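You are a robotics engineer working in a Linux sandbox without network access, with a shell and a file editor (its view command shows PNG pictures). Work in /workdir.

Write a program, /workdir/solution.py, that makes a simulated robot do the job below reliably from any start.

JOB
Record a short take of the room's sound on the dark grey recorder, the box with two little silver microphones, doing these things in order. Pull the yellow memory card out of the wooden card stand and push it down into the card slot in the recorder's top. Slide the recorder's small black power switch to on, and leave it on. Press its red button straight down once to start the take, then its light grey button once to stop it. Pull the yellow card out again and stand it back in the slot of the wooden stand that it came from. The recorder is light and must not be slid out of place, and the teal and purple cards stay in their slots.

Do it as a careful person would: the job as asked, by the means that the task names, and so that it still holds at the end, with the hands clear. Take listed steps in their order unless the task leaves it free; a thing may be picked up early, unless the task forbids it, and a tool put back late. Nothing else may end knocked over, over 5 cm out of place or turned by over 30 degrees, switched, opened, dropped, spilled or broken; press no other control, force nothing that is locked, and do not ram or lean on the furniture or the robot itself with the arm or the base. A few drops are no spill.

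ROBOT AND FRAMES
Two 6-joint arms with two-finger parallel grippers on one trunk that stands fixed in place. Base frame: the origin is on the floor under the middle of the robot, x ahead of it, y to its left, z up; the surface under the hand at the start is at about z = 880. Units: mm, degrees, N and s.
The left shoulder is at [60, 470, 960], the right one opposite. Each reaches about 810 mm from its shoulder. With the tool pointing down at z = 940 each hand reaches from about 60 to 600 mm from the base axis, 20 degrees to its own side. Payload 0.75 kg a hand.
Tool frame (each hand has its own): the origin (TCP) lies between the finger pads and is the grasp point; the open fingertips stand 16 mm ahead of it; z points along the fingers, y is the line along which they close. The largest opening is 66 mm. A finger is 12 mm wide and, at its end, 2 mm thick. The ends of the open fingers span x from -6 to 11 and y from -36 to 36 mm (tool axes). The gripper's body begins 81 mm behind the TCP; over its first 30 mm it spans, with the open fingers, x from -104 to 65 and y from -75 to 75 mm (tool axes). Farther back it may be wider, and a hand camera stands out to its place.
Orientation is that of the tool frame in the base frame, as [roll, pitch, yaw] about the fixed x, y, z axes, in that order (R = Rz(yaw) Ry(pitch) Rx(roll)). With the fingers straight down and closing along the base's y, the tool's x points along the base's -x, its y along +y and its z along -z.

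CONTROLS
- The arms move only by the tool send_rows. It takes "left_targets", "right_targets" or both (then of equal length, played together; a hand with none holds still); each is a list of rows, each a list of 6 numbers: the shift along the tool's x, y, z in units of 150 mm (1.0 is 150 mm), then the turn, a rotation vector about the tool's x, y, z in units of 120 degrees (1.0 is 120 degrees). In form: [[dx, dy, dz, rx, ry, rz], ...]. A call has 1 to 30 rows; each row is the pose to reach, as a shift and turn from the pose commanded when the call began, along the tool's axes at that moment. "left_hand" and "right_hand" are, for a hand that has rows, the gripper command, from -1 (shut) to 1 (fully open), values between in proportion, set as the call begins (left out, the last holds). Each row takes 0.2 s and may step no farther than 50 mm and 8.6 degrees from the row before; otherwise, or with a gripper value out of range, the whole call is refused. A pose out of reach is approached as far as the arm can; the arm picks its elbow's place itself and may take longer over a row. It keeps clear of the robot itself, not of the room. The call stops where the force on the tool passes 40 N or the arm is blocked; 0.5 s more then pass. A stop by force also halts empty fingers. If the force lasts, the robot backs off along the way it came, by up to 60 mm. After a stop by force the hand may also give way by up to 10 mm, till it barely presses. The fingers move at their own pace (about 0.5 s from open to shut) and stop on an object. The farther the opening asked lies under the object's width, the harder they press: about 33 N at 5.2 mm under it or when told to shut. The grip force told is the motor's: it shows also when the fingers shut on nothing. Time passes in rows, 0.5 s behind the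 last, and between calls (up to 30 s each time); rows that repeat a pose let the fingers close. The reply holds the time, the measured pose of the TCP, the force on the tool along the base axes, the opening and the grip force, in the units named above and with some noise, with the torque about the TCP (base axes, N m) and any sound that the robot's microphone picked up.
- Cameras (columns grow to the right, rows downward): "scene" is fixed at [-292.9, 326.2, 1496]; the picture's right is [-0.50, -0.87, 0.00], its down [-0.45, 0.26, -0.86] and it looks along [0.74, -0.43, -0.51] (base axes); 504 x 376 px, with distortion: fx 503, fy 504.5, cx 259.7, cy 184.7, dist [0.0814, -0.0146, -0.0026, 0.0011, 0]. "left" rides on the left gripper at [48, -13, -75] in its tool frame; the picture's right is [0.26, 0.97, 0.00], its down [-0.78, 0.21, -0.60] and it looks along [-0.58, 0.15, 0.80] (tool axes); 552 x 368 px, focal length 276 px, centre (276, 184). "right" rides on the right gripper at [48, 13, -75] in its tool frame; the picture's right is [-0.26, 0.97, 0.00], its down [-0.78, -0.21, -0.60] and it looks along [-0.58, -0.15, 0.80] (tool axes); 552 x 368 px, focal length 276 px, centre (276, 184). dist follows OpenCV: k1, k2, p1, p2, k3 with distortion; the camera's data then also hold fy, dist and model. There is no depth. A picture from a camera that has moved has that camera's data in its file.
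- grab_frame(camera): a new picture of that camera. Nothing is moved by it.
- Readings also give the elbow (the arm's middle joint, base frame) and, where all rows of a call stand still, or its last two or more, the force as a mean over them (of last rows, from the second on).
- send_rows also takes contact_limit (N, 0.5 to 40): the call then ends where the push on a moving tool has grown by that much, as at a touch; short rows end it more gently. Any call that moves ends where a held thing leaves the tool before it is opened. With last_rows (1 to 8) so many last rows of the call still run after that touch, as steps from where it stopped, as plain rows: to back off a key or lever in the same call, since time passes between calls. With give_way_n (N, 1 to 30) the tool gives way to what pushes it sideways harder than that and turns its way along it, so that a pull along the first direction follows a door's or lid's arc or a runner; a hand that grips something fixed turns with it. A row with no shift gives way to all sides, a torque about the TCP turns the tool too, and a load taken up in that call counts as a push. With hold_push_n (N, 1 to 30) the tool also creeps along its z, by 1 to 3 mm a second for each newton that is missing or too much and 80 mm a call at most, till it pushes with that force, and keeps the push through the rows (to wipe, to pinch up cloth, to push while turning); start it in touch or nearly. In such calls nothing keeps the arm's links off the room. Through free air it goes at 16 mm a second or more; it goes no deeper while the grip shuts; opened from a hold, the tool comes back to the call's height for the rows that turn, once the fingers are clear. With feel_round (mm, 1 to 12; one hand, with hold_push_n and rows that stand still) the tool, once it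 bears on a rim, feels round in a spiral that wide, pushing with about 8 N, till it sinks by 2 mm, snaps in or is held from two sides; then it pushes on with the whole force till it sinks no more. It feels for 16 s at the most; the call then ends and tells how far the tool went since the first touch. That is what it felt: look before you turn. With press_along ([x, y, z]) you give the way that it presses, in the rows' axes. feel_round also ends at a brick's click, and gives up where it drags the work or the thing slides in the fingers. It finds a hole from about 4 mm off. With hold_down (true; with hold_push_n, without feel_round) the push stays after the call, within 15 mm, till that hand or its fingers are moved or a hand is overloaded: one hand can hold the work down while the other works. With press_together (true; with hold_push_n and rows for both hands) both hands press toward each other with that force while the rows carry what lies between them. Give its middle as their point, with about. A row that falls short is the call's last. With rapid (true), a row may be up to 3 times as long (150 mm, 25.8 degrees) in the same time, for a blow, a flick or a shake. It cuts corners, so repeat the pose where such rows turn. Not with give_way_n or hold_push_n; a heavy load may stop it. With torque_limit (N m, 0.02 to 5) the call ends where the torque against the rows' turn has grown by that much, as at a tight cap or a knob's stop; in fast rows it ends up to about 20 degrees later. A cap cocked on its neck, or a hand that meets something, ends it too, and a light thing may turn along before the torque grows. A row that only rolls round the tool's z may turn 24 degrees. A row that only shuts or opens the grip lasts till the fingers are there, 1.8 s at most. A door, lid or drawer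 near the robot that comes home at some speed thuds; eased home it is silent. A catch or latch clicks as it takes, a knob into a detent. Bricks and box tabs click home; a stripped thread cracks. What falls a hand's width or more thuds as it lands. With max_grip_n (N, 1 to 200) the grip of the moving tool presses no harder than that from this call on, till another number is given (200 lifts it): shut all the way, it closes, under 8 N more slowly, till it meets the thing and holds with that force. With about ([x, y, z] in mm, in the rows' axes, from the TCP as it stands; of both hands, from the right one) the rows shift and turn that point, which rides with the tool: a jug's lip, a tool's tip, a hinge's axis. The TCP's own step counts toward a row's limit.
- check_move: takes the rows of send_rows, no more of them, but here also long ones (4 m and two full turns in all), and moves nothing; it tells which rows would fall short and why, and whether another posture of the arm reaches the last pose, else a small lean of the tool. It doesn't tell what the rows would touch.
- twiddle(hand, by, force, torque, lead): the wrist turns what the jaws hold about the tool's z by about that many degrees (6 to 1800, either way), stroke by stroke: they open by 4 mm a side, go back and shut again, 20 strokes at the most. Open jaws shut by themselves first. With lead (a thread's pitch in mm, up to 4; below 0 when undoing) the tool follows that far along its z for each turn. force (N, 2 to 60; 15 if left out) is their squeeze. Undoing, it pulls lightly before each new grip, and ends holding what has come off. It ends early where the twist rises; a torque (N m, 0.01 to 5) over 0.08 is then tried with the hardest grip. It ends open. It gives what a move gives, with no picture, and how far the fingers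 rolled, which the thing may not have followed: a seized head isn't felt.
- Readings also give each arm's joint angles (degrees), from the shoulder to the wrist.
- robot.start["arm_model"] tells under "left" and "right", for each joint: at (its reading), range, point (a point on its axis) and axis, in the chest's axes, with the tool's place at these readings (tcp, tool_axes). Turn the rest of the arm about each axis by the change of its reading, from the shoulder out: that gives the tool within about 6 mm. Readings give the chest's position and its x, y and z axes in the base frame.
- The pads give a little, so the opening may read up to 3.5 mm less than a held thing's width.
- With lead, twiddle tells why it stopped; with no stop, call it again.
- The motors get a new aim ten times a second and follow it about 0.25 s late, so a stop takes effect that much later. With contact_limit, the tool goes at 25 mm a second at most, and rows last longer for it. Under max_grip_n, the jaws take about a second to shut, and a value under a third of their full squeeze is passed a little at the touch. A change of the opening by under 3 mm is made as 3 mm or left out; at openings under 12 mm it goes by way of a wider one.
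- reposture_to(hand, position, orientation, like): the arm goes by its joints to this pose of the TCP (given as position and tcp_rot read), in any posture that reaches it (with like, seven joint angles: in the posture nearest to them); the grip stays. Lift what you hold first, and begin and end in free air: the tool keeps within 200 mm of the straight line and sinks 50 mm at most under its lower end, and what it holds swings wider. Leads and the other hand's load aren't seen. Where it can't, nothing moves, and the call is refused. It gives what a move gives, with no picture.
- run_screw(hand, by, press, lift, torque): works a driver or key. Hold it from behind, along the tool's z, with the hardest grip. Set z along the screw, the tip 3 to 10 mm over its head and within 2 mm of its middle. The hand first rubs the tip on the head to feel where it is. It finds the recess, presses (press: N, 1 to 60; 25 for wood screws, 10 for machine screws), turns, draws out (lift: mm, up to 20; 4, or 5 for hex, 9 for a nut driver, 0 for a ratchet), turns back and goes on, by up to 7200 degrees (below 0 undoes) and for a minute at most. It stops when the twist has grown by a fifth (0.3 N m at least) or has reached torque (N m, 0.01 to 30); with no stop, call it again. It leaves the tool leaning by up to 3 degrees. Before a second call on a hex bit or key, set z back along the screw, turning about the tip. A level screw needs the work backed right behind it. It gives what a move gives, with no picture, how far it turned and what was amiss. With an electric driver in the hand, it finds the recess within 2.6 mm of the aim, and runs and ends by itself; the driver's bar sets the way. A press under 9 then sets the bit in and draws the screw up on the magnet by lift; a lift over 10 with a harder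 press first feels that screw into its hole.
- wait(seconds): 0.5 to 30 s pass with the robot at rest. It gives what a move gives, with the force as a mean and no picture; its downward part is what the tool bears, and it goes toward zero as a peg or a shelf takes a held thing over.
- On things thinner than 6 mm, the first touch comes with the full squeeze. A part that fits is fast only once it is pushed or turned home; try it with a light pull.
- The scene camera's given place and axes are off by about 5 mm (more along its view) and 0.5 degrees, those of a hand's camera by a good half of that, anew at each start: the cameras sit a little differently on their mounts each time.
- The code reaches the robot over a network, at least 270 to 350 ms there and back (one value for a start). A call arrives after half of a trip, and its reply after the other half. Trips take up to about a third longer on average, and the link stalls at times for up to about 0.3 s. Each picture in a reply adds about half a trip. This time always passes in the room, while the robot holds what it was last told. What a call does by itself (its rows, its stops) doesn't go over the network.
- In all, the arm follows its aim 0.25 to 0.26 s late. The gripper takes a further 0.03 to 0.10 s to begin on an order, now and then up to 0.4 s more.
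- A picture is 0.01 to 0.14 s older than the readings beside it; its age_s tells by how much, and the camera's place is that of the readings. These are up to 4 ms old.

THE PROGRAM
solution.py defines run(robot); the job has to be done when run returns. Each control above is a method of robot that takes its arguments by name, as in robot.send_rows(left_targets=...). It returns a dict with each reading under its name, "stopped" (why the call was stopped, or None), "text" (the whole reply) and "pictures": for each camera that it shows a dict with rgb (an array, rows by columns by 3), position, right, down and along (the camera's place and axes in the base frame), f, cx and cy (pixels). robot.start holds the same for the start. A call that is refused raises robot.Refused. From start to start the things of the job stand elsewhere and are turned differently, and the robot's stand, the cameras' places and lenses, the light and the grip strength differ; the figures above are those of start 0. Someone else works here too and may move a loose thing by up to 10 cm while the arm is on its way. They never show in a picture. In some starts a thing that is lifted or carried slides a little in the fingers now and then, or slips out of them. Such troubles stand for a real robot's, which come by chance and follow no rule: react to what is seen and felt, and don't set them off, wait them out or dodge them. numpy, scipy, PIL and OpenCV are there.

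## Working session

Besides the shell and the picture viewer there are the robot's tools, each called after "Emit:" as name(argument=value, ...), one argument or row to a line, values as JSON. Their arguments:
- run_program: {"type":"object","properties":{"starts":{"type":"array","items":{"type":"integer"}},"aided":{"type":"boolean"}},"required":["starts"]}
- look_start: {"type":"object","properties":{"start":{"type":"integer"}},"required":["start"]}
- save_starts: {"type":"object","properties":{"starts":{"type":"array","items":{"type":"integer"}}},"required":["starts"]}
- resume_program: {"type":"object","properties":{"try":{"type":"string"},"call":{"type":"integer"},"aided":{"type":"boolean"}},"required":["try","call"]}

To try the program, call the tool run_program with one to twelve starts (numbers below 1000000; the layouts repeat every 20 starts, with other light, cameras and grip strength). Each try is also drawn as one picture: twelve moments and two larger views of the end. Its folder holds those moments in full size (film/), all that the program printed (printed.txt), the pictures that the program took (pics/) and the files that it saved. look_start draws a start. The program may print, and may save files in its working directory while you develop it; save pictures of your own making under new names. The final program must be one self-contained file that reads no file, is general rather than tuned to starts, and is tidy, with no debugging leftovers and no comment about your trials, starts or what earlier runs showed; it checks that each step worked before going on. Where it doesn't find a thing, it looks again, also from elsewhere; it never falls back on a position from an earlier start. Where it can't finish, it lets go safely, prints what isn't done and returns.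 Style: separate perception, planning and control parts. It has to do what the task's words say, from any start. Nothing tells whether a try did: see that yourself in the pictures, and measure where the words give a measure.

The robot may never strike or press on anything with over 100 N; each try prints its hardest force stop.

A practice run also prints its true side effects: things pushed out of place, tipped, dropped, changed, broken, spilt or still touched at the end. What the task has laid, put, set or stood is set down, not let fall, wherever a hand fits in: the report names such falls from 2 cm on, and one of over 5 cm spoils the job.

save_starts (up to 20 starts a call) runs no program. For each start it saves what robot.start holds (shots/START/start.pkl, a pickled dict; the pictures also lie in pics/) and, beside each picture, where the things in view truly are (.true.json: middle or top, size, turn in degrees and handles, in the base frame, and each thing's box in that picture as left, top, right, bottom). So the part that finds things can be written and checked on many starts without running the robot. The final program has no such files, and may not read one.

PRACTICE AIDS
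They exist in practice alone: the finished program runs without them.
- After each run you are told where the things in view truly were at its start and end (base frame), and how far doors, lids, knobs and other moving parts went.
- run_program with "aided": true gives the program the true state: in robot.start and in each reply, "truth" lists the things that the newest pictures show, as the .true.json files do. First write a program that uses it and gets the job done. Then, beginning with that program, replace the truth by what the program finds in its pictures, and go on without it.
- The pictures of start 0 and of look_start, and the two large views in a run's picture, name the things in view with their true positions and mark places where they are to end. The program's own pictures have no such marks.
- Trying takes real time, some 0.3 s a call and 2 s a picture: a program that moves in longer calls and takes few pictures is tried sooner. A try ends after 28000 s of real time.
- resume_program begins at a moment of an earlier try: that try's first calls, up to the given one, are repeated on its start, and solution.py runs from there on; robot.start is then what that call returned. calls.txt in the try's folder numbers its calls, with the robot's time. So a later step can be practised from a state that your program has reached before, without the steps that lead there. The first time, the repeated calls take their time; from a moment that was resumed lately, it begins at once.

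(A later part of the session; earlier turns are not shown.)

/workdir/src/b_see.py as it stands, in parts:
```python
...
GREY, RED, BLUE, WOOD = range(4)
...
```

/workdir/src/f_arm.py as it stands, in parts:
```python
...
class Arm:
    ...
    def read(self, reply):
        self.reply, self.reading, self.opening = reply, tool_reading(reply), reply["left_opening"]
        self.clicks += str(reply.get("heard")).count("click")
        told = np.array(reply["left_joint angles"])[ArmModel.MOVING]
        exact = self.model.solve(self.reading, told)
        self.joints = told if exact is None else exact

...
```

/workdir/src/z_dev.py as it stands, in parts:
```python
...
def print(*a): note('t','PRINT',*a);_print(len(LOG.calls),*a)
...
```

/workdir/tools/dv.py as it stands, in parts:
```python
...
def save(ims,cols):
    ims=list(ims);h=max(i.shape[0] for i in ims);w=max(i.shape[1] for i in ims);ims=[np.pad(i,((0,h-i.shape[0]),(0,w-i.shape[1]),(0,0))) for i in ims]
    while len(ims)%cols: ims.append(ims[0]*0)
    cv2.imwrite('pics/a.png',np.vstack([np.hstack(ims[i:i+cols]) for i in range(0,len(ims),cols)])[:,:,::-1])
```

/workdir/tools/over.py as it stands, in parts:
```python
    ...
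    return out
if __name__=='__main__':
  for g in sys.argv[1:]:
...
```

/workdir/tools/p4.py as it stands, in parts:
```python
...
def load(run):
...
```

View /workdir/runs/046_start4013/film.png

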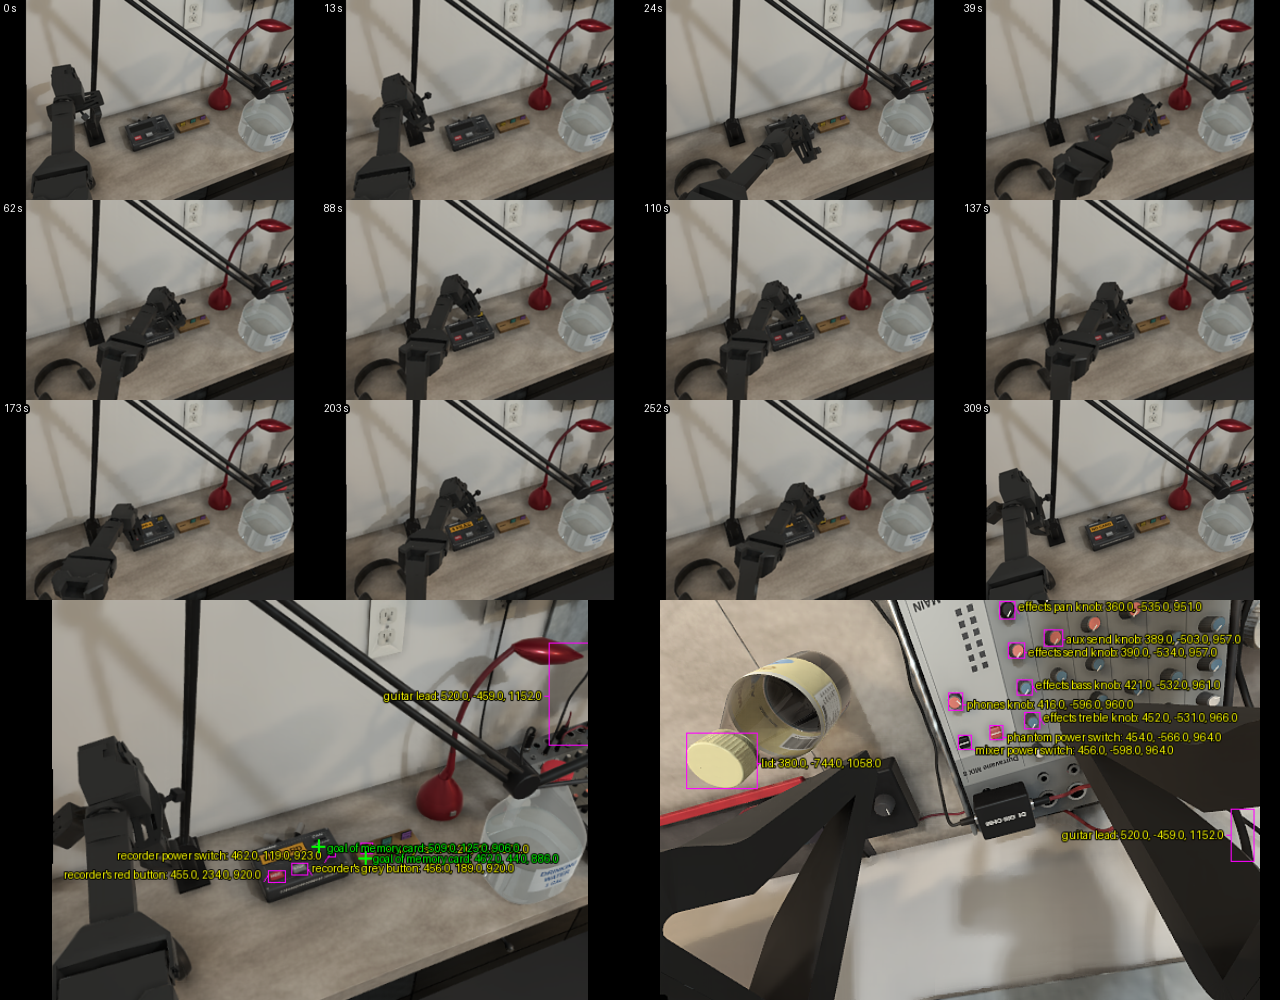

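```bash
cd /workdir && ls runs/046_start4013/pics | head -30; python - <<'E'
import glob,json,cv2,numpy as np
fs=sorted(glob.glob('runs/046_start4013/pics/*.png'))[:12]
ims=[]
for f in fs:
    j=json.load(open(f[:-4]+'.json'));print(f[-16:],np.round(j['position']),np.round(j['along'],2))
    if 'right' in f: continue
    im=cv2.imread(f);im=(255*(im/255.)**.75).astype(np.uint8);im=cv2.resize(im,(504,376));cv2.putText(im,f.split('/')[-1],(4,16),0,.5,(0,255,255),2);ims.append(im)
ims=ims[:8]
cv2.imwrite('pics/a.png',np.vstack([np.hstack(ims[i:i+2]) for i in range(0,len(ims),2)]))
E
```

```text
000_left.json
000_left.png
000_right.json
000_right.png
000_scene.json
000_scene.png
001_scene.json
001_scene.png
002_left.json
002_left.png
005_scene.json
005_scene.png
006_left.json
006_left.png
009_scene.json
009_scene.png
010_left.json
010_left.png
012_scene.json
012_scene.png
013_left.json
013_left.png
015_scene.json
015_scene.png
016_left.json
016_left.png
018_scene.json
018_scene.png
019_left.json
019_left.png
ics/000_left.png [ 379.  391. 1168.] [ 0.57  0.15 -0.81]
cs/000_right.png [ 329. -573. 1231.] [ 0.57 -0.15 -0.81]
cs/000_scene.png [-154.  374. 1712.] [ 0.67 -0.27 -0.69]
cs/001_scene.png [-154.  374. 1712.] [ 0.67 -0.27 -0.69]
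ics/002_left.png [ 379.  391. 1168.] [ 0.57  0.15 -0.81]
cs/005_scene.png [-154.  374. 1712.] [ 0.67 -0.27 -0.69]
ics/006_left.png [ 439.  370. 1175.] [-0.15  0.43 -0.89]
cs/009_scene.png [-154.  374. 1712.] [ 0.67 -0.27 -0.69]
ics/010_left.png [ 454.  309. 1150.] [-0.13  0.34 -0.93]
cs/012_scene.png [-154.  374. 1712.] [ 0.67 -0.27 -0.69]
ics/013_left.png [ 441.  370. 1174.] [-0.14  0.43 -0.89]
cs/015_scene.png [-154.  374. 1712.] [ 0.67 -0.27 -0.69]
```

View /workdir/pics/a.png

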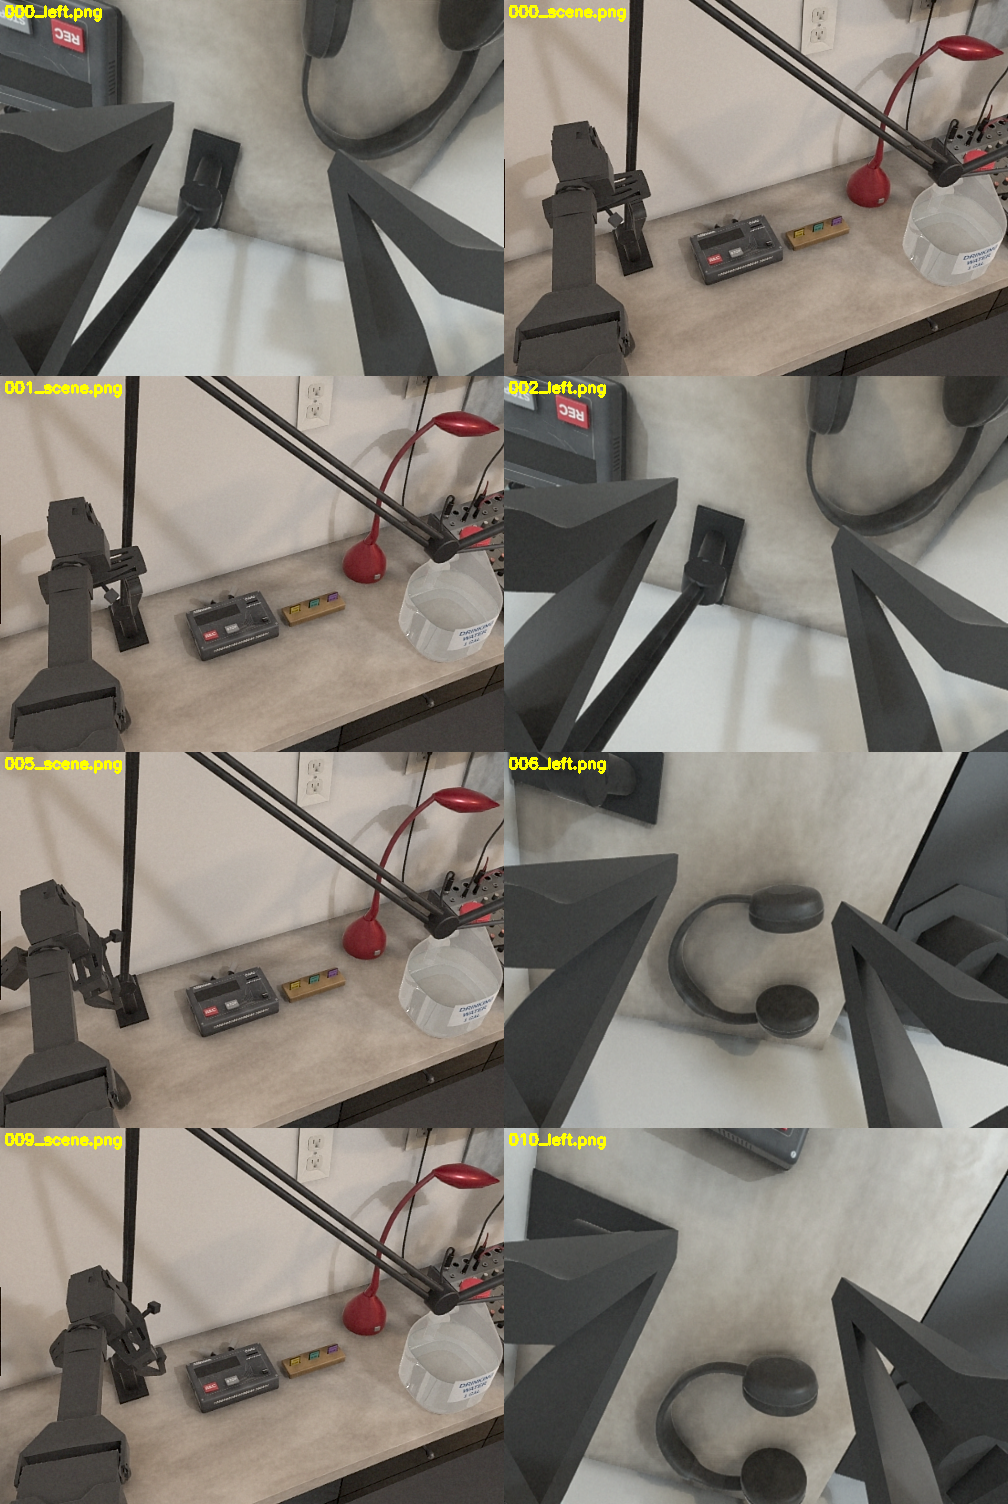

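```bash
cd /workdir && cat > solution.py <<'E'
def run(robot):
    print(robot.start["text"])
    print(robot.start["stopped"])
E
cat src/e_plan.py
```

```text
# ---------------------------------------------------------------------------- planning

WAIST, SHOULDER, ELBOW = range(3)
MOST_LEAN, EASY_BEND = 35.0, 38.0
SHOULDER_BACK = -33.0  # The upper arm leans back no farther, as the room behind it isn't seen.

# Tilts of the hand towards the robot, in the order of choice. A tilt adds reach and keeps the wrist
# away from what stands behind the things; the card needs little of it, its label is seen best with much.
SLIGHT_TILTS = (0, 2, 4)
LEAST_TILTS = range(0, 37, 3)
ROOMY_TILTS = (*range(12, 37, 3), 8, 4, 0)
SLANTING_TILTS = (25, 30, 35, 20, 15, 10, 5, 0)


class ArmModel:
    """The left arm's kinematics. Of the seven joint readings, six belong to moving joints."""

    MOVING = [0, 1, 3, 4, 5, 6]

    def __init__(self, start):
        model = start["arm_model"]["left"]
        chest = frame(nearest_rotation(start["chest axes"]), start["chest position"])
        self.zero = np.array(model["at"])[self.MOVING]
        self.limits = np.array(model["range"])[self.MOVING].T
        self.limits[0, SHOULDER] = max(self.limits[0, SHOULDER], SHOULDER_BACK)
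        self.pivots = apply(chest, model["point"])[self.MOVING]
        self.axes = unit(np.array(model["axis"])[self.MOVING]) @ chest[:3, :3].T
        self.tool = chest @ frame(nearest_rotation(model["tool_axes"]), model["tcp"])

    def forward(self, joints, point=(0.0, 0.0, 0.0)):
        """The tool's pose, and the Jacobian (mm and degrees per degree) of a point of the tool."""
        carried, axes, pivots = np.eye(4), [], []
        for axis, pivot, rotation in zip(self.axes, self.pivots, turn(self.axes * (joints - self.zero)[:, None])):
            axes.append(carried[:3, :3] @ axis)
            pivots.append(apply(carried, pivot))
            carried = carried @ frame(rotation, pivot - rotation @ pivot)
        pose = carried @ self.tool
        return pose, np.vstack([np.radians(np.cross(axes, apply(pose, point) - pivots)).T, np.transpose(axes)])

    def solve(self, target, joints, margin=1.0):
        """The joint angles for a pose, found from nearby ones; None if it is out of reach."""
        joints = np.array(joints, float)
        for _ in range(60):
            pose, jacobian = self.forward(joints)
            error = np.r_[target[:3, 3] - pose[:3, 3], turn_vector(target[:3, :3] @ pose[:3, :3].T)]
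            if np.abs(error).max() < 1e-3:
                return joints if np.all((joints > self.limits[0] + margin) & (joints < self.limits[1] - margin)) else None
            step = np.linalg.lstsq(jacobian, error, rcond=None)[0]
            joints += step * min(1.0, 10.0 / np.abs(step).max())
        return None


def hand_over(point, lean, tool_point=FINGERTIP, tilt=0.0):
    """The tool's pose in a thing's frame, with a point of the tool at a point of the thing.

    The fingers close along the thing's x and point down. They lean by `lean` so that the wrist is
    on the thing's left, which brings it nearer to the shoulder, and by `tilt` towards its front.
    """
    rotation = turn([0, -tilt, 0]) @ np.array([[0.0, -1, 0], [-1, 0, 0], [0, 0, -1]]) @ turn([0, lean, 0])
    return frame(rotation, point - rotation @ tool_point)


def least_lean(model, joints, reading_at, least):
    """The least lean at which the arm reaches a pose with the elbow well bent."""
    for lean in np.arange(least, MOST_LEAN, 2.0):
        solution = model.solve(reading_at(lean), joints)
        if solution is not None and solution[ELBOW] > EASY_BEND + 4.0:
            return lean
    return MOST_LEAN


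def easiest(model, joints, readings, bend=EASY_BEND):
    """The first of some poses that bends the elbow so far and is clear of the joints' limits, else the best."""
    def ease(reading):
        solution = model.solve(reading, joints, margin=6.0)
        return 0.0 if solution is None else min(solution[ELBOW], bend)

    return max(readings, key=ease)


def joint_path(model, joints, poses):
    """The joint angles along some poses, bridging those out of reach on the way; None if the last one is."""
    known = {0: joints}
    for index, pose in enumerate(poses, 1):
        solution = model.solve(pose, known[max(known)])
        if solution is not None:
            known[index] = solution
    if len(poses) not in known:
        return None
    return np.transpose([np.interp(np.arange(len(poses)) + 1, list(known), angles) for angles in zip(*known.values())])


def straight_path(start, end, step, turn_step=5.0):
    """Poses along the straight way from one pose to another, without the first."""
    shift, rotation = end[:3, 3] - start[:3, 3], turn_vector(end[:3, :3] @ start[:3, :3].T)
    count = int(max(np.linalg.norm(shift) / step, np.linalg.norm(rotation) / turn_step)) + 1
    return [frame(turn(rotation * k) @ start[:3, :3], start[:3, 3] + shift * k) for k in np.arange(1, count + 1) / count]
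```

Emit:
resume_program(
  try="046_start4013",
  call=6,
)

```text
start 4013: the program ran to its end; ended at 13 s after 0 calls; force stops 1, the hardest at 46 N; side effects: none; picture: runs/047_start4013/film.png
truly, at the start (base frame, mm): memory card middle [462.0, 45.0, 902.0], turned -90.0 degrees; recorder's card slot top [507.0, 125.0, 906.0], turned -90.0 degrees; recorder power switch middle [448.0, 120.0, 923.0], slid to 0.0 (shut 0.0, open 12.0); recorder's red button middle [454.0, 235.0, 920.0], slid to -0.0 (shut 0.0, open 2.0); recorder's grey button middle [454.0, 190.0, 920.0], slid to -0.0 (shut 0.0, open 2.0); card stand's left slot top [462.0, 45.0, 886.0], turned -90.0 degrees; lid middle [380.0, -744.0, 1058.0], turned -68.0 degrees; guitar lead middle [520.0, -459.0, 1152.0]; phones knob middle [416.0, -596.0, 960.0], turned to 60.0 degrees (shut 0.0, open 270.0); effects send knob middle [390.0, -534.0, 957.0], turned to 135.0 degrees (shut 0.0, open 270.0); effects bass knob middle [421.0, -532.0, 961.0], turned to 135.0 degrees (shut 0.0, open 270.0); phantom power switch middle [454.0, -566.0, 964.0], slid to -0.0 (shut 0.0, open 12.0); mixer power switch middle [456.0, -598.0, 964.0], slid to -0.0 (shut 0.0, open 12.0); effects treble knob middle [452.0, -531.0, 966.0], turned to 135.0 degrees (shut 0.0, open 270.0); effects pan knob middle [360.0, -535.0, 951.0], turned to 135.0 degrees (shut 0.0, open 270.0); aux send knob middle [389.0, -503.0, 957.0], turned to 135.0 degrees (shut 0.0, open 270.0)
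truly, at the end (base frame, mm): memory card middle [462.0, 45.0, 902.0], turned -90.0 degrees; recorder's card slot top [507.0, 125.0, 906.0], turned -90.0 degrees; recorder power switch middle [448.0, 120.0, 923.0], slid to 0.0 (shut 0.0, open 12.0); recorder's red button middle [454.0, 235.0, 920.0], slid to -0.0 (shut 0.0, open 2.0); recorder's grey button middle [454.0, 190.0, 920.0], slid to -0.0 (shut 0.0, open 2.0); card stand's left slot top [462.0, 45.0, 886.0], turned -90.0 degrees; lid middle [380.0, -744.0, 1058.0], turned -68.0 degrees; guitar lead middle [520.0, -459.0, 1152.0]; phones knob middle [416.0, -596.0, 960.0], turned to 60.0 degrees (shut 0.0, open 270.0); effects send knob middle [390.0, -534.0, 957.0], turned to 135.0 degrees (shut 0.0, open 270.0); effects bass knob middle [421.0, -532.0, 961.0], turned to 135.0 degrees (shut 0.0, open 270.0); phantom power switch middle [454.0, -566.0, 964.0], slid to -0.0 (shut 0.0, open 12.0); mixer power switch middle [456.0, -598.0, 964.0], slid to -0.0 (shut 0.0, open 12.0); effects treble knob middle [452.0, -531.0, 966.0], turned to 135.0 degrees (shut 0.0, open 270.0); effects pan knob middle [360.0, -535.0, 951.0], turned to 135.0 degrees (shut 0.0, open 270.0); aux send knob middle [389.0, -503.0, 957.0], turned to 135.0 degrees (shut 0.0, open 270.0)
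truly, parts that move: recorder power switch slides from 0 (shut) to 12 (open) mm: 0 at the start, 0 to 0 on the way, 0 at the end; recorder's red button slides from 0 (shut) to 2 (open) mm: -0 at the start, -0 to -0 on the way, -0 at the end; recorder's grey button slides from 0 (shut) to 2 (open) mm: -0 at the start, -0 to -0 on the way, -0 at the end; phones knob turns from 0 (shut) to 270 (open) degrees: 60 at the start, 60 to 60 on the way, 60 at the end; effects send knob turns from 0 (shut) to 270 (open) degrees: 135 at the start, 135 to 135 on the way, 135 at the end; effects bass knob turns from 0 (shut) to 270 (open) degrees: 135 at the start, 135 to 135 on the way, 135 at the end; phantom power switch slides from 0 (shut) to 12 (open) mm: -0 at the start, -0 to -0 on the way, -0 at the end; mixer power switch slides from 0 (shut) to 12 (open) mm: -0 at the start, -0 to -0 on the way, -0 at the end
clock: 12.9
left_position: [443.6, 334.7, 1063.8]
left_tcp_rot: [-176.3, -15.0, -85.3]
left_wrist_force: [-9.2, 1.6, -1.4]
left_moment: [-0.45, -1.16, 0.48]
left_opening: 65.9
left_gripper_force: 0.1
left_joint angles: [13.0, 3.2, 0.0, 86.8, 13.3, 81.9, 107.2]
left_elbow: [134.0, 453.0, 1256.0]
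right_position: [376.6, -586.2, 1157.1]
right_tcp_rot: [179.9, -0.4, 179.7]
right_wrist_force: [-1.9, 0.3, -1.7]
right_moment: [0.02, -0.06, 0.03]
right_opening: 65.9
right_gripper_force: 0.0
right_joint angles: [-20.1, -0.9, 0.0, 72.2, 0.0, 109.2, -19.9]
right_elbow: [111.0, -489.1, 1260.9]
left joints allow a turn about the tool's z of: [280.0, -60.0]
chest position: [-0.4, 0.1, 960.1]
chest axes: [[1.0, -0.0001, 0.0004], [0.0001, 1.0, -0.0001], [-0.0004, 0.0001, 1.0]]
stops so far: 1, the hardest at 46 N
stopped in row 9 (left hand): the force on the tool passed its limit at 46 N (the readings are from after the stop); the commanded pose is now the measured one
stopped in row 9 (left hand): the force on the tool passed its limit at 46 N (the readings are from after the stop); the commanded pose is now the measured one
```

```bash
cd /workdir && cp tools/final_v4.py solution.py; cat tools/home.py; ls shots | wc -l; ls shots | tr '\n' ' '
```

```text
exec(open('tools/dv.py').read())
R=[]
for f in sorted(glob.glob('shots/*/start.pkl')):
    s=pickle.load(open(f,'rb'));M=ArmModel(s);j=np.array(s['left_joint angles'])[M.MOVING];home=tool_reading(s)[:3,3]
    poses=[hand_over(home,10.,np.zeros(3),t) for t in LEAST_TILTS]
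    p=easiest(M,j,poses);sol=M.solve(p,j)
    path=joint_path(M,j,straight_path(tool_reading(s),p,20.))
    R.append((f,None if sol is None else sol.round(),path is None,[i for i,q in enumerate(poses) if q is p][0]))
print(sum(r[1] is None for r in R),sum(r[2] for r in R),collections.Counter(r[3] for r in R))
A=np.array([r[1] for r in R if r[1] is not None]);print(A.min(0),A.max(0),M.limits)
100
0 1 10 11 12 13 14 15 16 17 18 19 2 20 21 22 23 24 25 26 27 28 29 3 30 31 32 33 34 35 36 37 38 39 4 40 41 42 43 44 45 46 47 48 49 5 50 51 52 53 54 55 56 57 58 59 6 60 61 62 63 64 65 66 67 68 69 7 70 71 72 73 74 75 76 77 78 79 8 80 81 82 83 84 85 86 87 88 89 9 90 91 92 93 94 95 96 97 98 99 
```

```bash
cd /workdir && cat > tools/homes.py <<'E'
exec(open('tools/dv.py').read())
import json
for L in range(20):
    out=[]
    for n in range(L,100,20):
        s=pickle.load(open(f'shots/{n}/start.pkl','rb'))
        out.append(np.round(s['left_position']).astype(int).tolist())
    T={}
    for n in range(L,100,20):
      for f in glob.glob(f'shots/{n}/pics/*.true.json'):
        j=json.load(open(f))
        for t in (j if isinstance(j,list) else j.get('things',[])):
            T[t['name']]=t.get('middle',t.get('top'))
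    k=T.get('effects pan knob');rb=T.get("recorder's red button")
    print(L,out[0],'spread',np.ptp(out,axis=0),'rot',s['left_tcp_rot'],'room',None if k is None else (k[0]-410,k[1]+485),'red',rb,'hp',T.get('headphones'))
E
python tools/homes.py
```

```text
0 [318, 272, 1094] spread [105 102  79] rot [179.8, -0.3, 180.0] room None red None hp None
1 [360, 294, 1093] spread [36 89  0] rot [179.8, -0.6, -180.0] room None red None hp None
2 [332, 422, 1120] spread [ 73 137  68] rot [179.6, -0.4, 180.0] room None red None hp None
3 [330, 259, 1092] spread [56 87 55] rot [179.6, -0.5, 180.0] room None red None hp None
4 [311, 280, 1167] spread [51 76 53] rot [179.7, -0.4, -180.0] room None red None hp None
5 [284, 213, 1130] spread [103 199  54] rot [179.7, -0.3, -180.0] room None red None hp None
6 [312, 462, 1134] spread [129 133  66] rot [-180.0, -0.7, 179.9] room None red None hp None
7 [394, 332, 1093] spread [ 96 143  31] rot [179.5, -0.4, 180.0] room None red None hp None
8 [321, 268, 1093] spread [ 94 162  66] rot [179.7, -0.5, 179.9] room None red None hp None
9 [262, 326, 1180] spread [110 130  59] rot [179.7, -0.3, 180.0] room None red None hp None
10 [322, 470, 1151] spread [ 96 130  95] rot [179.8, -0.5, 179.9] room None red None hp None
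11 [302, 186, 1092] spread [46 79 27] rot [179.7, -0.3, 179.8] room None red None hp None
12 [346, 235, 1093] spread [39 86 45] rot [179.7, -0.6, -180.0] room None red None hp None
13 [333, 253, 1093] spread [43 80 58] rot [179.5, -0.3, 179.9] room None red None hp None
14 [360, 418, 1094] spread [ 82 136  86] rot [179.9, -0.3, 179.9] room None red None hp None
15 [313, 278, 1154] spread [119 137  61] rot [179.8, -0.6, 180.0] room None red None hp None
16 [407, 351, 1093] spread [110 159  39] rot [179.6, -0.3, 179.9] room None red None hp None
17 [340, 243, 1093] spread [45 74 23] rot [179.6, -0.4, 179.9] room None red None hp None
18 [334, 333, 1114] spread [ 26 119  25] rot [179.8, -0.4, 179.9] room None red None hp None
19 [387, 374, 1093] spread [107  95 105] rot [179.8, -0.4, -180.0] room None red None hp None
```

```bash
cd /workdir && ls shots/13 shots/13/pics; python -c "
import json;j=json.load(open('shots/13/pics/000_right.true.json'));print(str(j)[:700])"; cat tools/path.py | head -40; cat tools/common.py | head -60
```

```text
shots/13:
pics
start.pkl

shots/13/pics:
000_left.json
000_left.png
000_left.true.json
000_right.json
000_right.png
000_right.true.json
000_scene.json
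000_scene.png
000_scene.true.json
{'time_s': 0.0, 'things': [{'name': "recorder's card slot", 'top': [507.0, 125.0, 906.0], 'size': [26.0, 4.0], 'yaw': -90.0}, {'name': 'recorder power switch', 'centre': [448.0, 120.0, 923.0], 'moves': 'slides', 'axis': [1.0, 0.0, 0.0], 'now': 0.0, 'shut_open': [0.0, 12.0]}, {'name': "recorder's red button", 'centre': [454.0, 235.0, 920.0], 'moves': 'slides', 'axis': [0.0, 0.0, -1.0], 'now': -0.0, 'shut_open': [0.0, 2.0]}, {'name': "recorder's grey button", 'centre': [454.0, 190.0, 920.0], 'moves': 'slides', 'axis': [0.0, 0.0, -1.0], 'now': -0.0, 'shut_open': [0.0, 2.0]}, {'name': "card stand's left slot", 'top': [462.0, 45.0, 886.0], 'size': [26.0, 4.0], 'yaw': -90.0}, {'name': 'lid', 'cent
exec(open('tools/dv.py').read())
s,c,n=loadrun(sys.argv[1]);M=ArmModel(s)
for rng in sys.argv[2:]:
    lo,hi=map(int,rng.split('-'));p0=None;last=None
    for i in range(lo,hi+1):
        k,r=c[i-1][1],c[i-1][2]
        if c[i-1][0]!='send_rows': print(i,'pic');continue
        T=tool_reading(r);p=apply(T,[0,0,28]);j=M.solve(T,np.array(r['left_joint angles'])[M.MOVING])
        if p0 is None: p0=p;last=j;lp=p
        row=np.array(k['left_targets'][-1]);cmd=T[:3,:3]@row[:3]*150
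        print(i,'cmd %5.1f %5.1f %5.1f'%tuple(cmd),'| d %5.1f %5.1f %5.1f'%tuple(p-lp),'| at %5.1f %5.1f %5.1f'%tuple(p-p0),'| dj',' '.join('%5.2f'%a for a in j-last),'F',r['left_wrist_force'][2]);last=j;lp=p
import cv2, json, numpy as np, pickle, glob
from scipy.spatial.transform import Rotation as Ro
np.set_printoptions(precision=2,suppress=True,linewidth=170)
def loadpic(path):
    p=json.load(open(path[:-4]+'.json'))
    for k in ['position','right','down','along']: p[k]=np.array(p[k])
    p['rgb']=cv2.imread(path)[:,:,::-1].copy()
    return p
def campose(p):
    R=np.stack([p['right'],p['down'],p['along']],1)
    u,s,vt=np.linalg.svd(R)
    T=np.eye(4);T[:3,:3]=u@vt;T[:3,3]=p['position'];return T
def proj(T,X,f=276.3,c=(276,184)):
    q=(np.asarray(X,float)-T[:3,3])@T[:3,:3]
    return q[...,:2]/q[...,2:]*f+np.array(c)
def ortho(p,T,x0,x1,y0,y1,z,s):
    xs=np.arange(x1,x0,-1/s); ys=np.arange(y1,y0,-1/s)
    X,Y=np.meshgrid(xs,ys,indexing='ij')
    uv=proj(T,np.stack([X,Y,X*0+z],-1)).astype(np.float32)-0.5
    return cv2.remap(p['rgb'],uv[...,0],uv[...,1],cv2.INTER_CUBIC)
def gam(a,g=0.65): return (255*(a/255.)**g).astype(np.uint8)
```

```bash
cd /workdir && cat > tools/homes.py <<'E'
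exec(open('tools/dv.py').read())
import json
ROOM={};RED={}
REF={'effects pan knob':(410,-485),'lid':(430,-694),'phones knob':(466,-546),'main fader':(319,-550),'aux channel fader':(315,-458),'effects treble knob':(502,-481),'mixer power switch':(506,-548)}
for L in range(20):
    T={}
    for n in range(L,100,20):
      for f in glob.glob(f'shots/{n}/pics/*.true.json'):
        for t in json.load(open(f))['things']: T[t['name']]=t.get('centre',t.get('top'))
    o=[np.subtract(T[k][:2],v) for k,v in REF.items() if k in T]
    ROOM[L]=np.round(np.median(o,0));RED[L]=np.array(T["recorder's red button"])
if __name__=='__main__':
  for L in range(20):
    out=[np.round(pickle.load(open(f'shots/{n}/start.pkl','rb'))['left_position']).astype(int).tolist() for n in range(L,100,20)]
    print(L,'room',ROOM[L],'red',RED[L],out)
E
python tools/homes.py
```

```text
0 room [0. 0.] red [416. 285. 920.] [[318, 272, 1094], [334, 315, 1093], [318, 329, 1158], [277, 314, 1172], [382, 374, 1094]]
1 room [  0. -50.] red [435. 235. 920.] [[360, 294, 1093], [358, 337, 1093], [373, 331, 1093], [337, 248, 1093], [357, 299, 1093]]
2 room [-50. -50.] red [268. 235. 920.] [[332, 422, 1120], [265, 324, 1188], [305, 288, 1160], [338, 395, 1160], [307, 285, 1159]]
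3 room [-50. -50.] red [427. 235. 920.] [[330, 259, 1092], [274, 225, 1147], [322, 267, 1093], [324, 265, 1093], [324, 312, 1093]]
4 room [ 50. -50.] red [468. 235. 920.] [[311, 280, 1167], [315, 276, 1159], [332, 255, 1114], [281, 216, 1140], [290, 204, 1136]]
5 room [ 50. -50.] red [351. 235. 920.] [[284, 213, 1130], [343, 323, 1094], [359, 393, 1147], [387, 412, 1093], [308, 334, 1094]]
6 room [  0. -50.] red [362. 301. 920.] [[312, 462, 1134], [269, 397, 1135], [359, 402, 1122], [298, 329, 1159], [398, 448, 1093]]
7 room [ 50. -50.] red [535. 235. 920.] [[394, 332, 1093], [346, 234, 1093], [347, 276, 1093], [300, 189, 1115], [298, 191, 1124]]
8 room [  0. -50.] red [428. 235. 920.] [[321, 268, 1093], [285, 211, 1147], [300, 291, 1159], [379, 373, 1093], [326, 262, 1093]]
9 room [  0. -50.] red [362. 305. 920.] [[262, 326, 1180], [324, 426, 1184], [251, 336, 1198], [361, 440, 1139], [282, 310, 1173]]
10 room [-50. -50.] red [312. 300. 920.] [[322, 470, 1151], [292, 340, 1093], [329, 361, 1116], [253, 363, 1188], [349, 388, 1159]]
11 room [-50. -50.] red [492. 235. 920.] [[302, 186, 1092], [331, 256, 1119], [326, 263, 1117], [348, 233, 1092], [324, 265, 1093]]
12 room [ 50. -50.] red [444. 235. 920.] [[346, 235, 1093], [317, 272, 1138], [356, 321, 1093], [321, 268, 1119], [328, 259, 1093]]
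13 room [-50. -50.] red [454. 235. 920.] [[333, 253, 1093], [335, 252, 1093], [317, 274, 1151], [292, 202, 1133], [297, 194, 1133]]
14 room [0. 0.] red [362. 349. 920.] [[360, 418, 1094], [306, 444, 1163], [365, 381, 1117], [304, 429, 1180], [283, 308, 1180]]
15 room [-50.   0.] red [479. 285. 920.] [[313, 278, 1154], [377, 331, 1093], [397, 335, 1093], [278, 220, 1126], [348, 357, 1093]]
16 room [ 50. -50.] red [476. 235. 920.] [[407, 351, 1093], [359, 322, 1132], [316, 275, 1094], [322, 268, 1117], [297, 192, 1093]]
17 room [  0. -50.] red [518. 235. 920.] [[340, 243, 1093], [295, 195, 1116], [301, 186, 1093], [331, 256, 1093], [304, 182, 1093]]
18 room [-50.   0.] red [480. 285. 920.] [[334, 333, 1114], [354, 284, 1093], [359, 332, 1118], [333, 253, 1093], [339, 372, 1094]]
19 room [-50. -50.] red [273. 235. 920.] [[387, 374, 1093], [313, 279, 1154], [300, 354, 1198], [280, 311, 1187], [298, 365, 1094]]
```

```bash
cd /workdir && cat > tools/boom.py <<'E'
__name__='x'
exec(open('tools/homes.py').read())
POST=np.array([(559,391,900),(491,315,1300)],float)
def scene(n):
    s=pickle.load(open(f'shots/{n}/start.pkl','rb'));return s,s['pictures']['scene']
def proj(p,X):
    R=np.stack([p['right'],p['down'],p['along']]);q=(np.asarray(X,float)-p['position'])@R.T
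    K=np.array([[p['f'],0,p['cx']],[0,p.get('fy',p['f']),p['cy']],[0,0,1]])
    return cv2.projectPoints(q.reshape(-1,1,3),np.zeros(3),np.zeros(3),K,np.array(p.get('dist',[0]*5),float))[0].reshape(-1,2)
def draw(n,segs):
    s,p=scene(n);im=gam(p['rgb']).copy();o=np.r_[ROOM[n%20],0]
    for a,b in segs:
        for u in proj(p,np.linspace(a,b,12)+o): 
            if np.abs(u).max()<2000: cv2.circle(im,tuple(np.round(u).astype(int)),2,(0,255,0),-1)
    cv2.putText(im,str(n),(4,16),0,.55,(0,255,255),2);return im
E
python - <<'E'
exec(open('tools/boom.py').read())
for n in range(0,100):
    s,p=scene(n)
    u=proj(p,np.array([[474,296,1400.]])+np.r_[ROOM[n%20],0])[0]
    if 0<u[0]<504 and 0<u[1]<376: print(n,np.round(p['position']),u.round())
save([draw(n,[POST]) for n in (0,5,6,16,1,8)],3)
E
```

```text
2 [-126.  393. 1863.] [ 38. 125.]
3 [-918.  472. 1901.] [127.  97.]
4 [ 386.  430. 1733.] [ 75. 158.]
5 [ -187. -1038.  1789.] [270.  15.]
6 [-318.  295. 1767.] [128.  61.]
7 [ 439. -789. 1686.] [303.  10.]
10 [-501.  298. 1640.] [222.   9.]
11 [-473.  494. 1652.] [177.  62.]
13 [ 517.  332. 1776.] [297. 267.]
14 [-169.  285. 1770.] [52. 16.]
17 [ 386.  393. 1750.] [193. 252.]
19 [-479.  170. 1669.] [91. 27.]
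21 [ 448.  459. 1758.] [183. 237.]
22 [-102.  350. 1814.] [ 3. 22.]
24 [ 529.  444. 1696.] [153. 173.]
25 [-267.  350. 1624.] [27.  2.]
27 [  500. -1124.  1820.] [294.  55.]
28 [ 417. -773. 1722.] [341.  10.]
29 [ -55.  491. 1777.] [84.  2.]
31 [ 453.  522. 1591.] [275.  21.]
33 [ 308. -746. 1728.] [290.   9.]
34 [-435.  302. 1530.] [120.  23.]
35 [-154.  254. 1643.] [ 7. 53.]
39 [-748.  321. 1745.] [100.  52.]
41 [ 424.  478. 1742.] [172. 223.]
44 [ 530.  471. 1653.] [149. 128.]
47 [ 345. -756. 1705.] [296.   8.]
48 [ 494.  513. 1648.] [164.  97.]
50 [-923.  486. 2152.] [152. 103.]
51 [-501.  418. 1678.] [174.  66.]
52 [ 476. -669. 1759.] [374.   3.]
54 [-379.  229. 1576.] [72.  5.]
55 [-202.  312. 1560.] [20. 25.]
56 [ 404. -752. 1697.] [337.   6.]
58 [-174.  365. 1546.] [13. 11.]
59 [-465.  466. 2014.] [164.  56.]
63 [ 418. -820. 1647.] [314.   8.]
65 [-253.  219. 1804.] [85. 36.]
66 [-359.  282. 1587.] [68. 11.]
67 [ 446.  511. 1632.] [157.  56.]
68 [ 366.  430. 1828.] [161. 261.]
69 [-279.   79. 1854.] [117.  55.]
70 [-725.  248. 1863.] [120.  62.]
71 [ 276. -826. 1665.] [265.  16.]
73 [ -144. -1149.  2287.] [223.  43.]
74 [-467.  188. 1533.] [121.  31.]
75 [  131. -1016.  1809.] [264.  54.]
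76 [ 585.  459. 1669.] [176. 143.]
77 [-185.  203. 1591.] [14. 37.]
80 [ -92.  407. 1679.] [86.  3.]
81 [ 364. -829. 1644.] [323.  11.]
83 [-188.  232. 1712.] [145.  22.]
86 [-588.  407. 1956.] [223.  59.]
87 [ 431.  512. 1630.] [148.  53.]
90 [-492.  156. 1640.] [109.  35.]
93 [-200.  166. 1671.] [118.  20.]
95 [ 242. -621. 1708.] [268.   1.]
98 [ 175. -688. 1621.] [264.   4.]
99 [-752.  448. 1755.] [128.  60.]
```

View /workdir/pics/a.png

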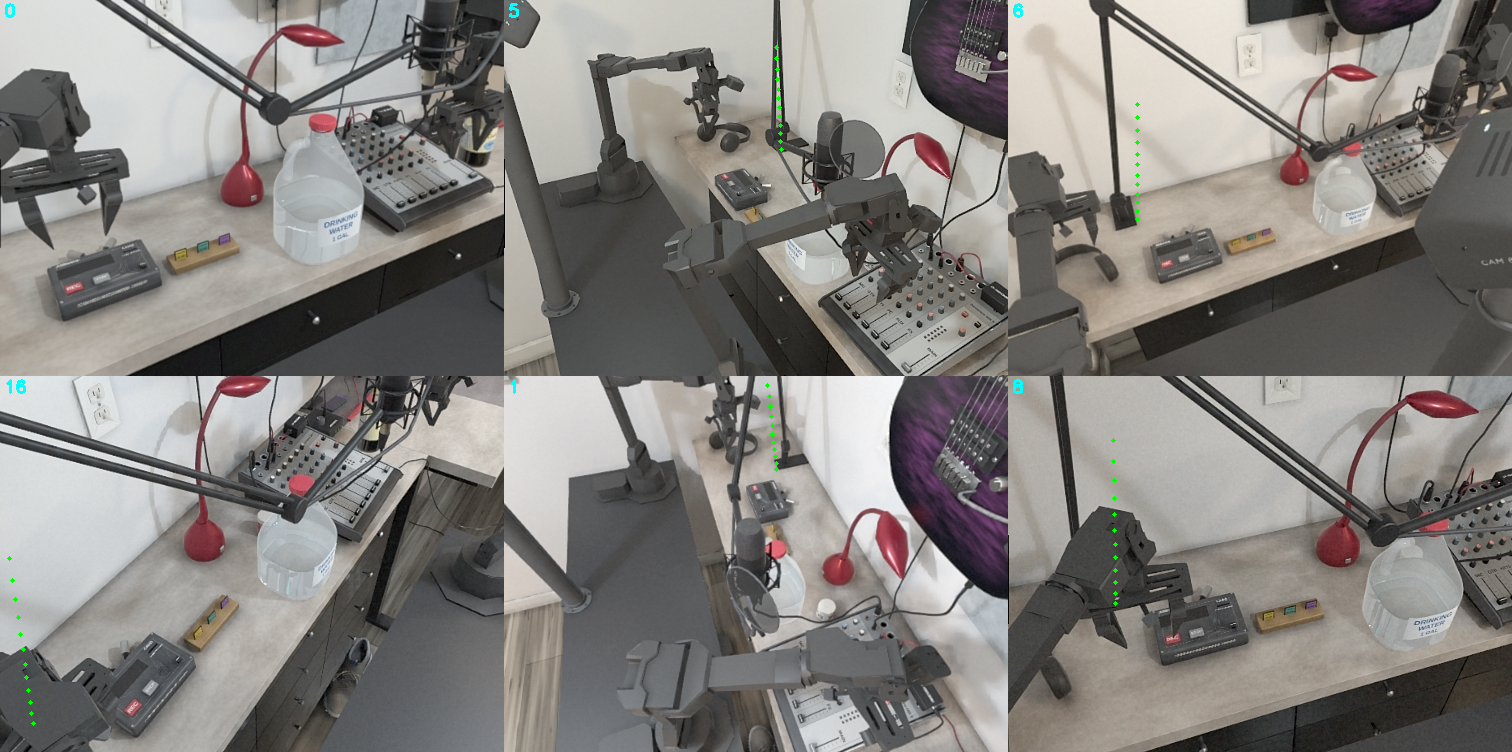

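```bash
cd /workdir && python - <<'E'
exec(open('tools/boom.py').read())
save([draw(n,[]) for n in (3,50,73,86,27,17)],3)
E
```

```text
(no output)
```

View /workdir/pics/a.png

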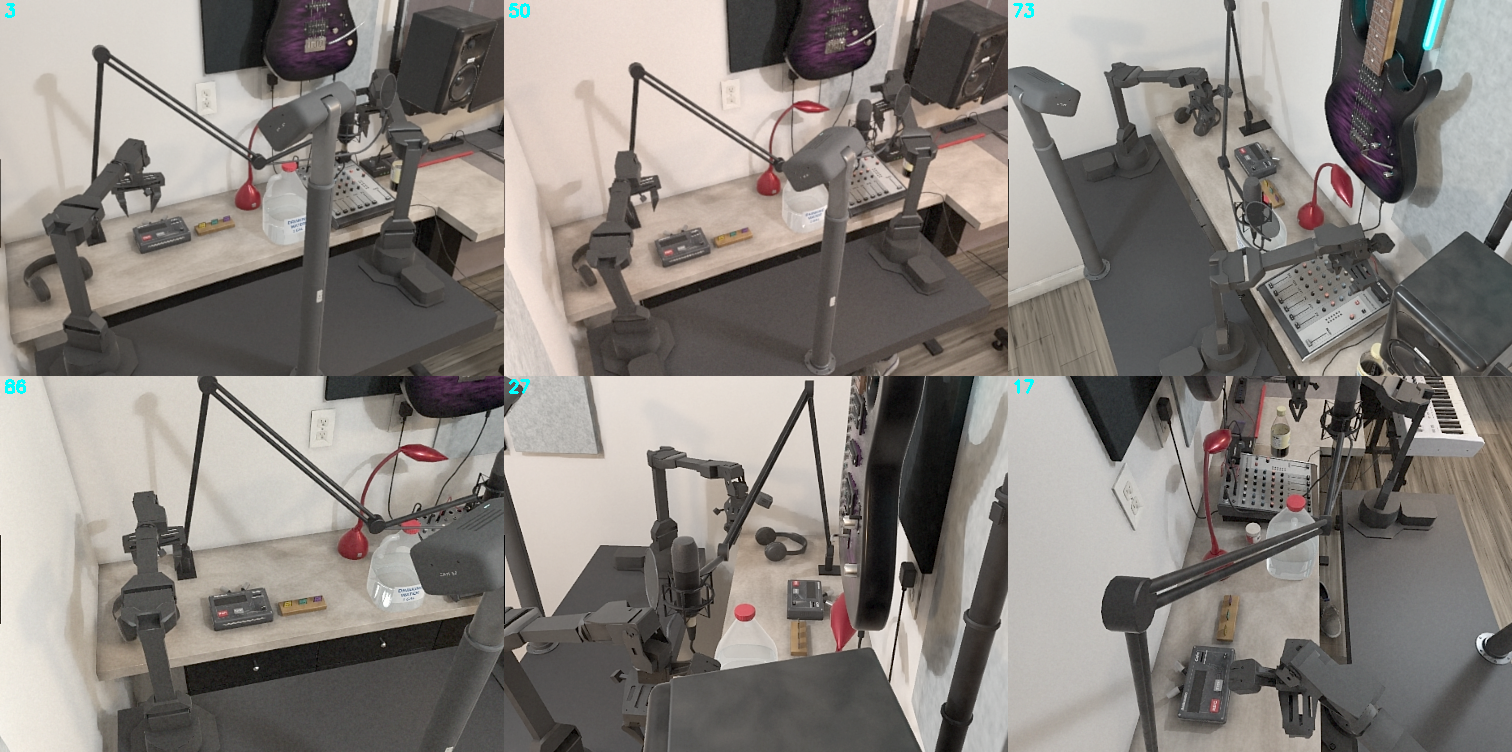

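```bash
cd /workdir && python - <<'E'
exec(open('tools/boom.py').read())
from scipy.optimize import least_squares
O={'top':{3:(101,53),50:(637-504,71),73:(1229-1008,4),86:(207,384-376),27:(809-504,386-376),17:(1128-1008,602-376),6:(1102-1008,3)},
   'elbow':{3:(259,161),50:(781-504,164),73:(1224-1008,162),86:(376,524-376),27:(724-504,550-376),17:(1330-1008,524-376),6:(311,151),8:(375,152),0:(274,108),16:(294,133),1:(231,115)},
   'foot':{86:(186,545-376),27:(829-504,545-376),6:(112,200),1:(279,68),5:(270,135),73:(1248-1008,113)}}
for k,o in O.items():
    f=lambda X:np.concatenate([proj(scene(n)[1],X+np.r_[ROOM[n%20],0])[0]-u for n,u in o.items()])
    r=least_squares(f,np.array([450.,200,1200]));print(k,r.x.round(),r.fun.round())
E
```

```text
top [ 507.  326. 1507.] [ 5.  2.  0. -4.  6.  1. -3.  0.  3.  1.  3.  3. -1. -5.]
elbow [ 299.  -30. 1213.] [ 3.  1. -3. -4.  1. -0. -4.  1. -1. -2. -1.  3. -1. -1.  8. -1. -5.  0. -1.  0. -3.  3.]
foot [582. 416. 976.] [ -2.   8.  -4.   0.  -0.  -3.  -2.   3.   9. -10.   0.   2.]
```

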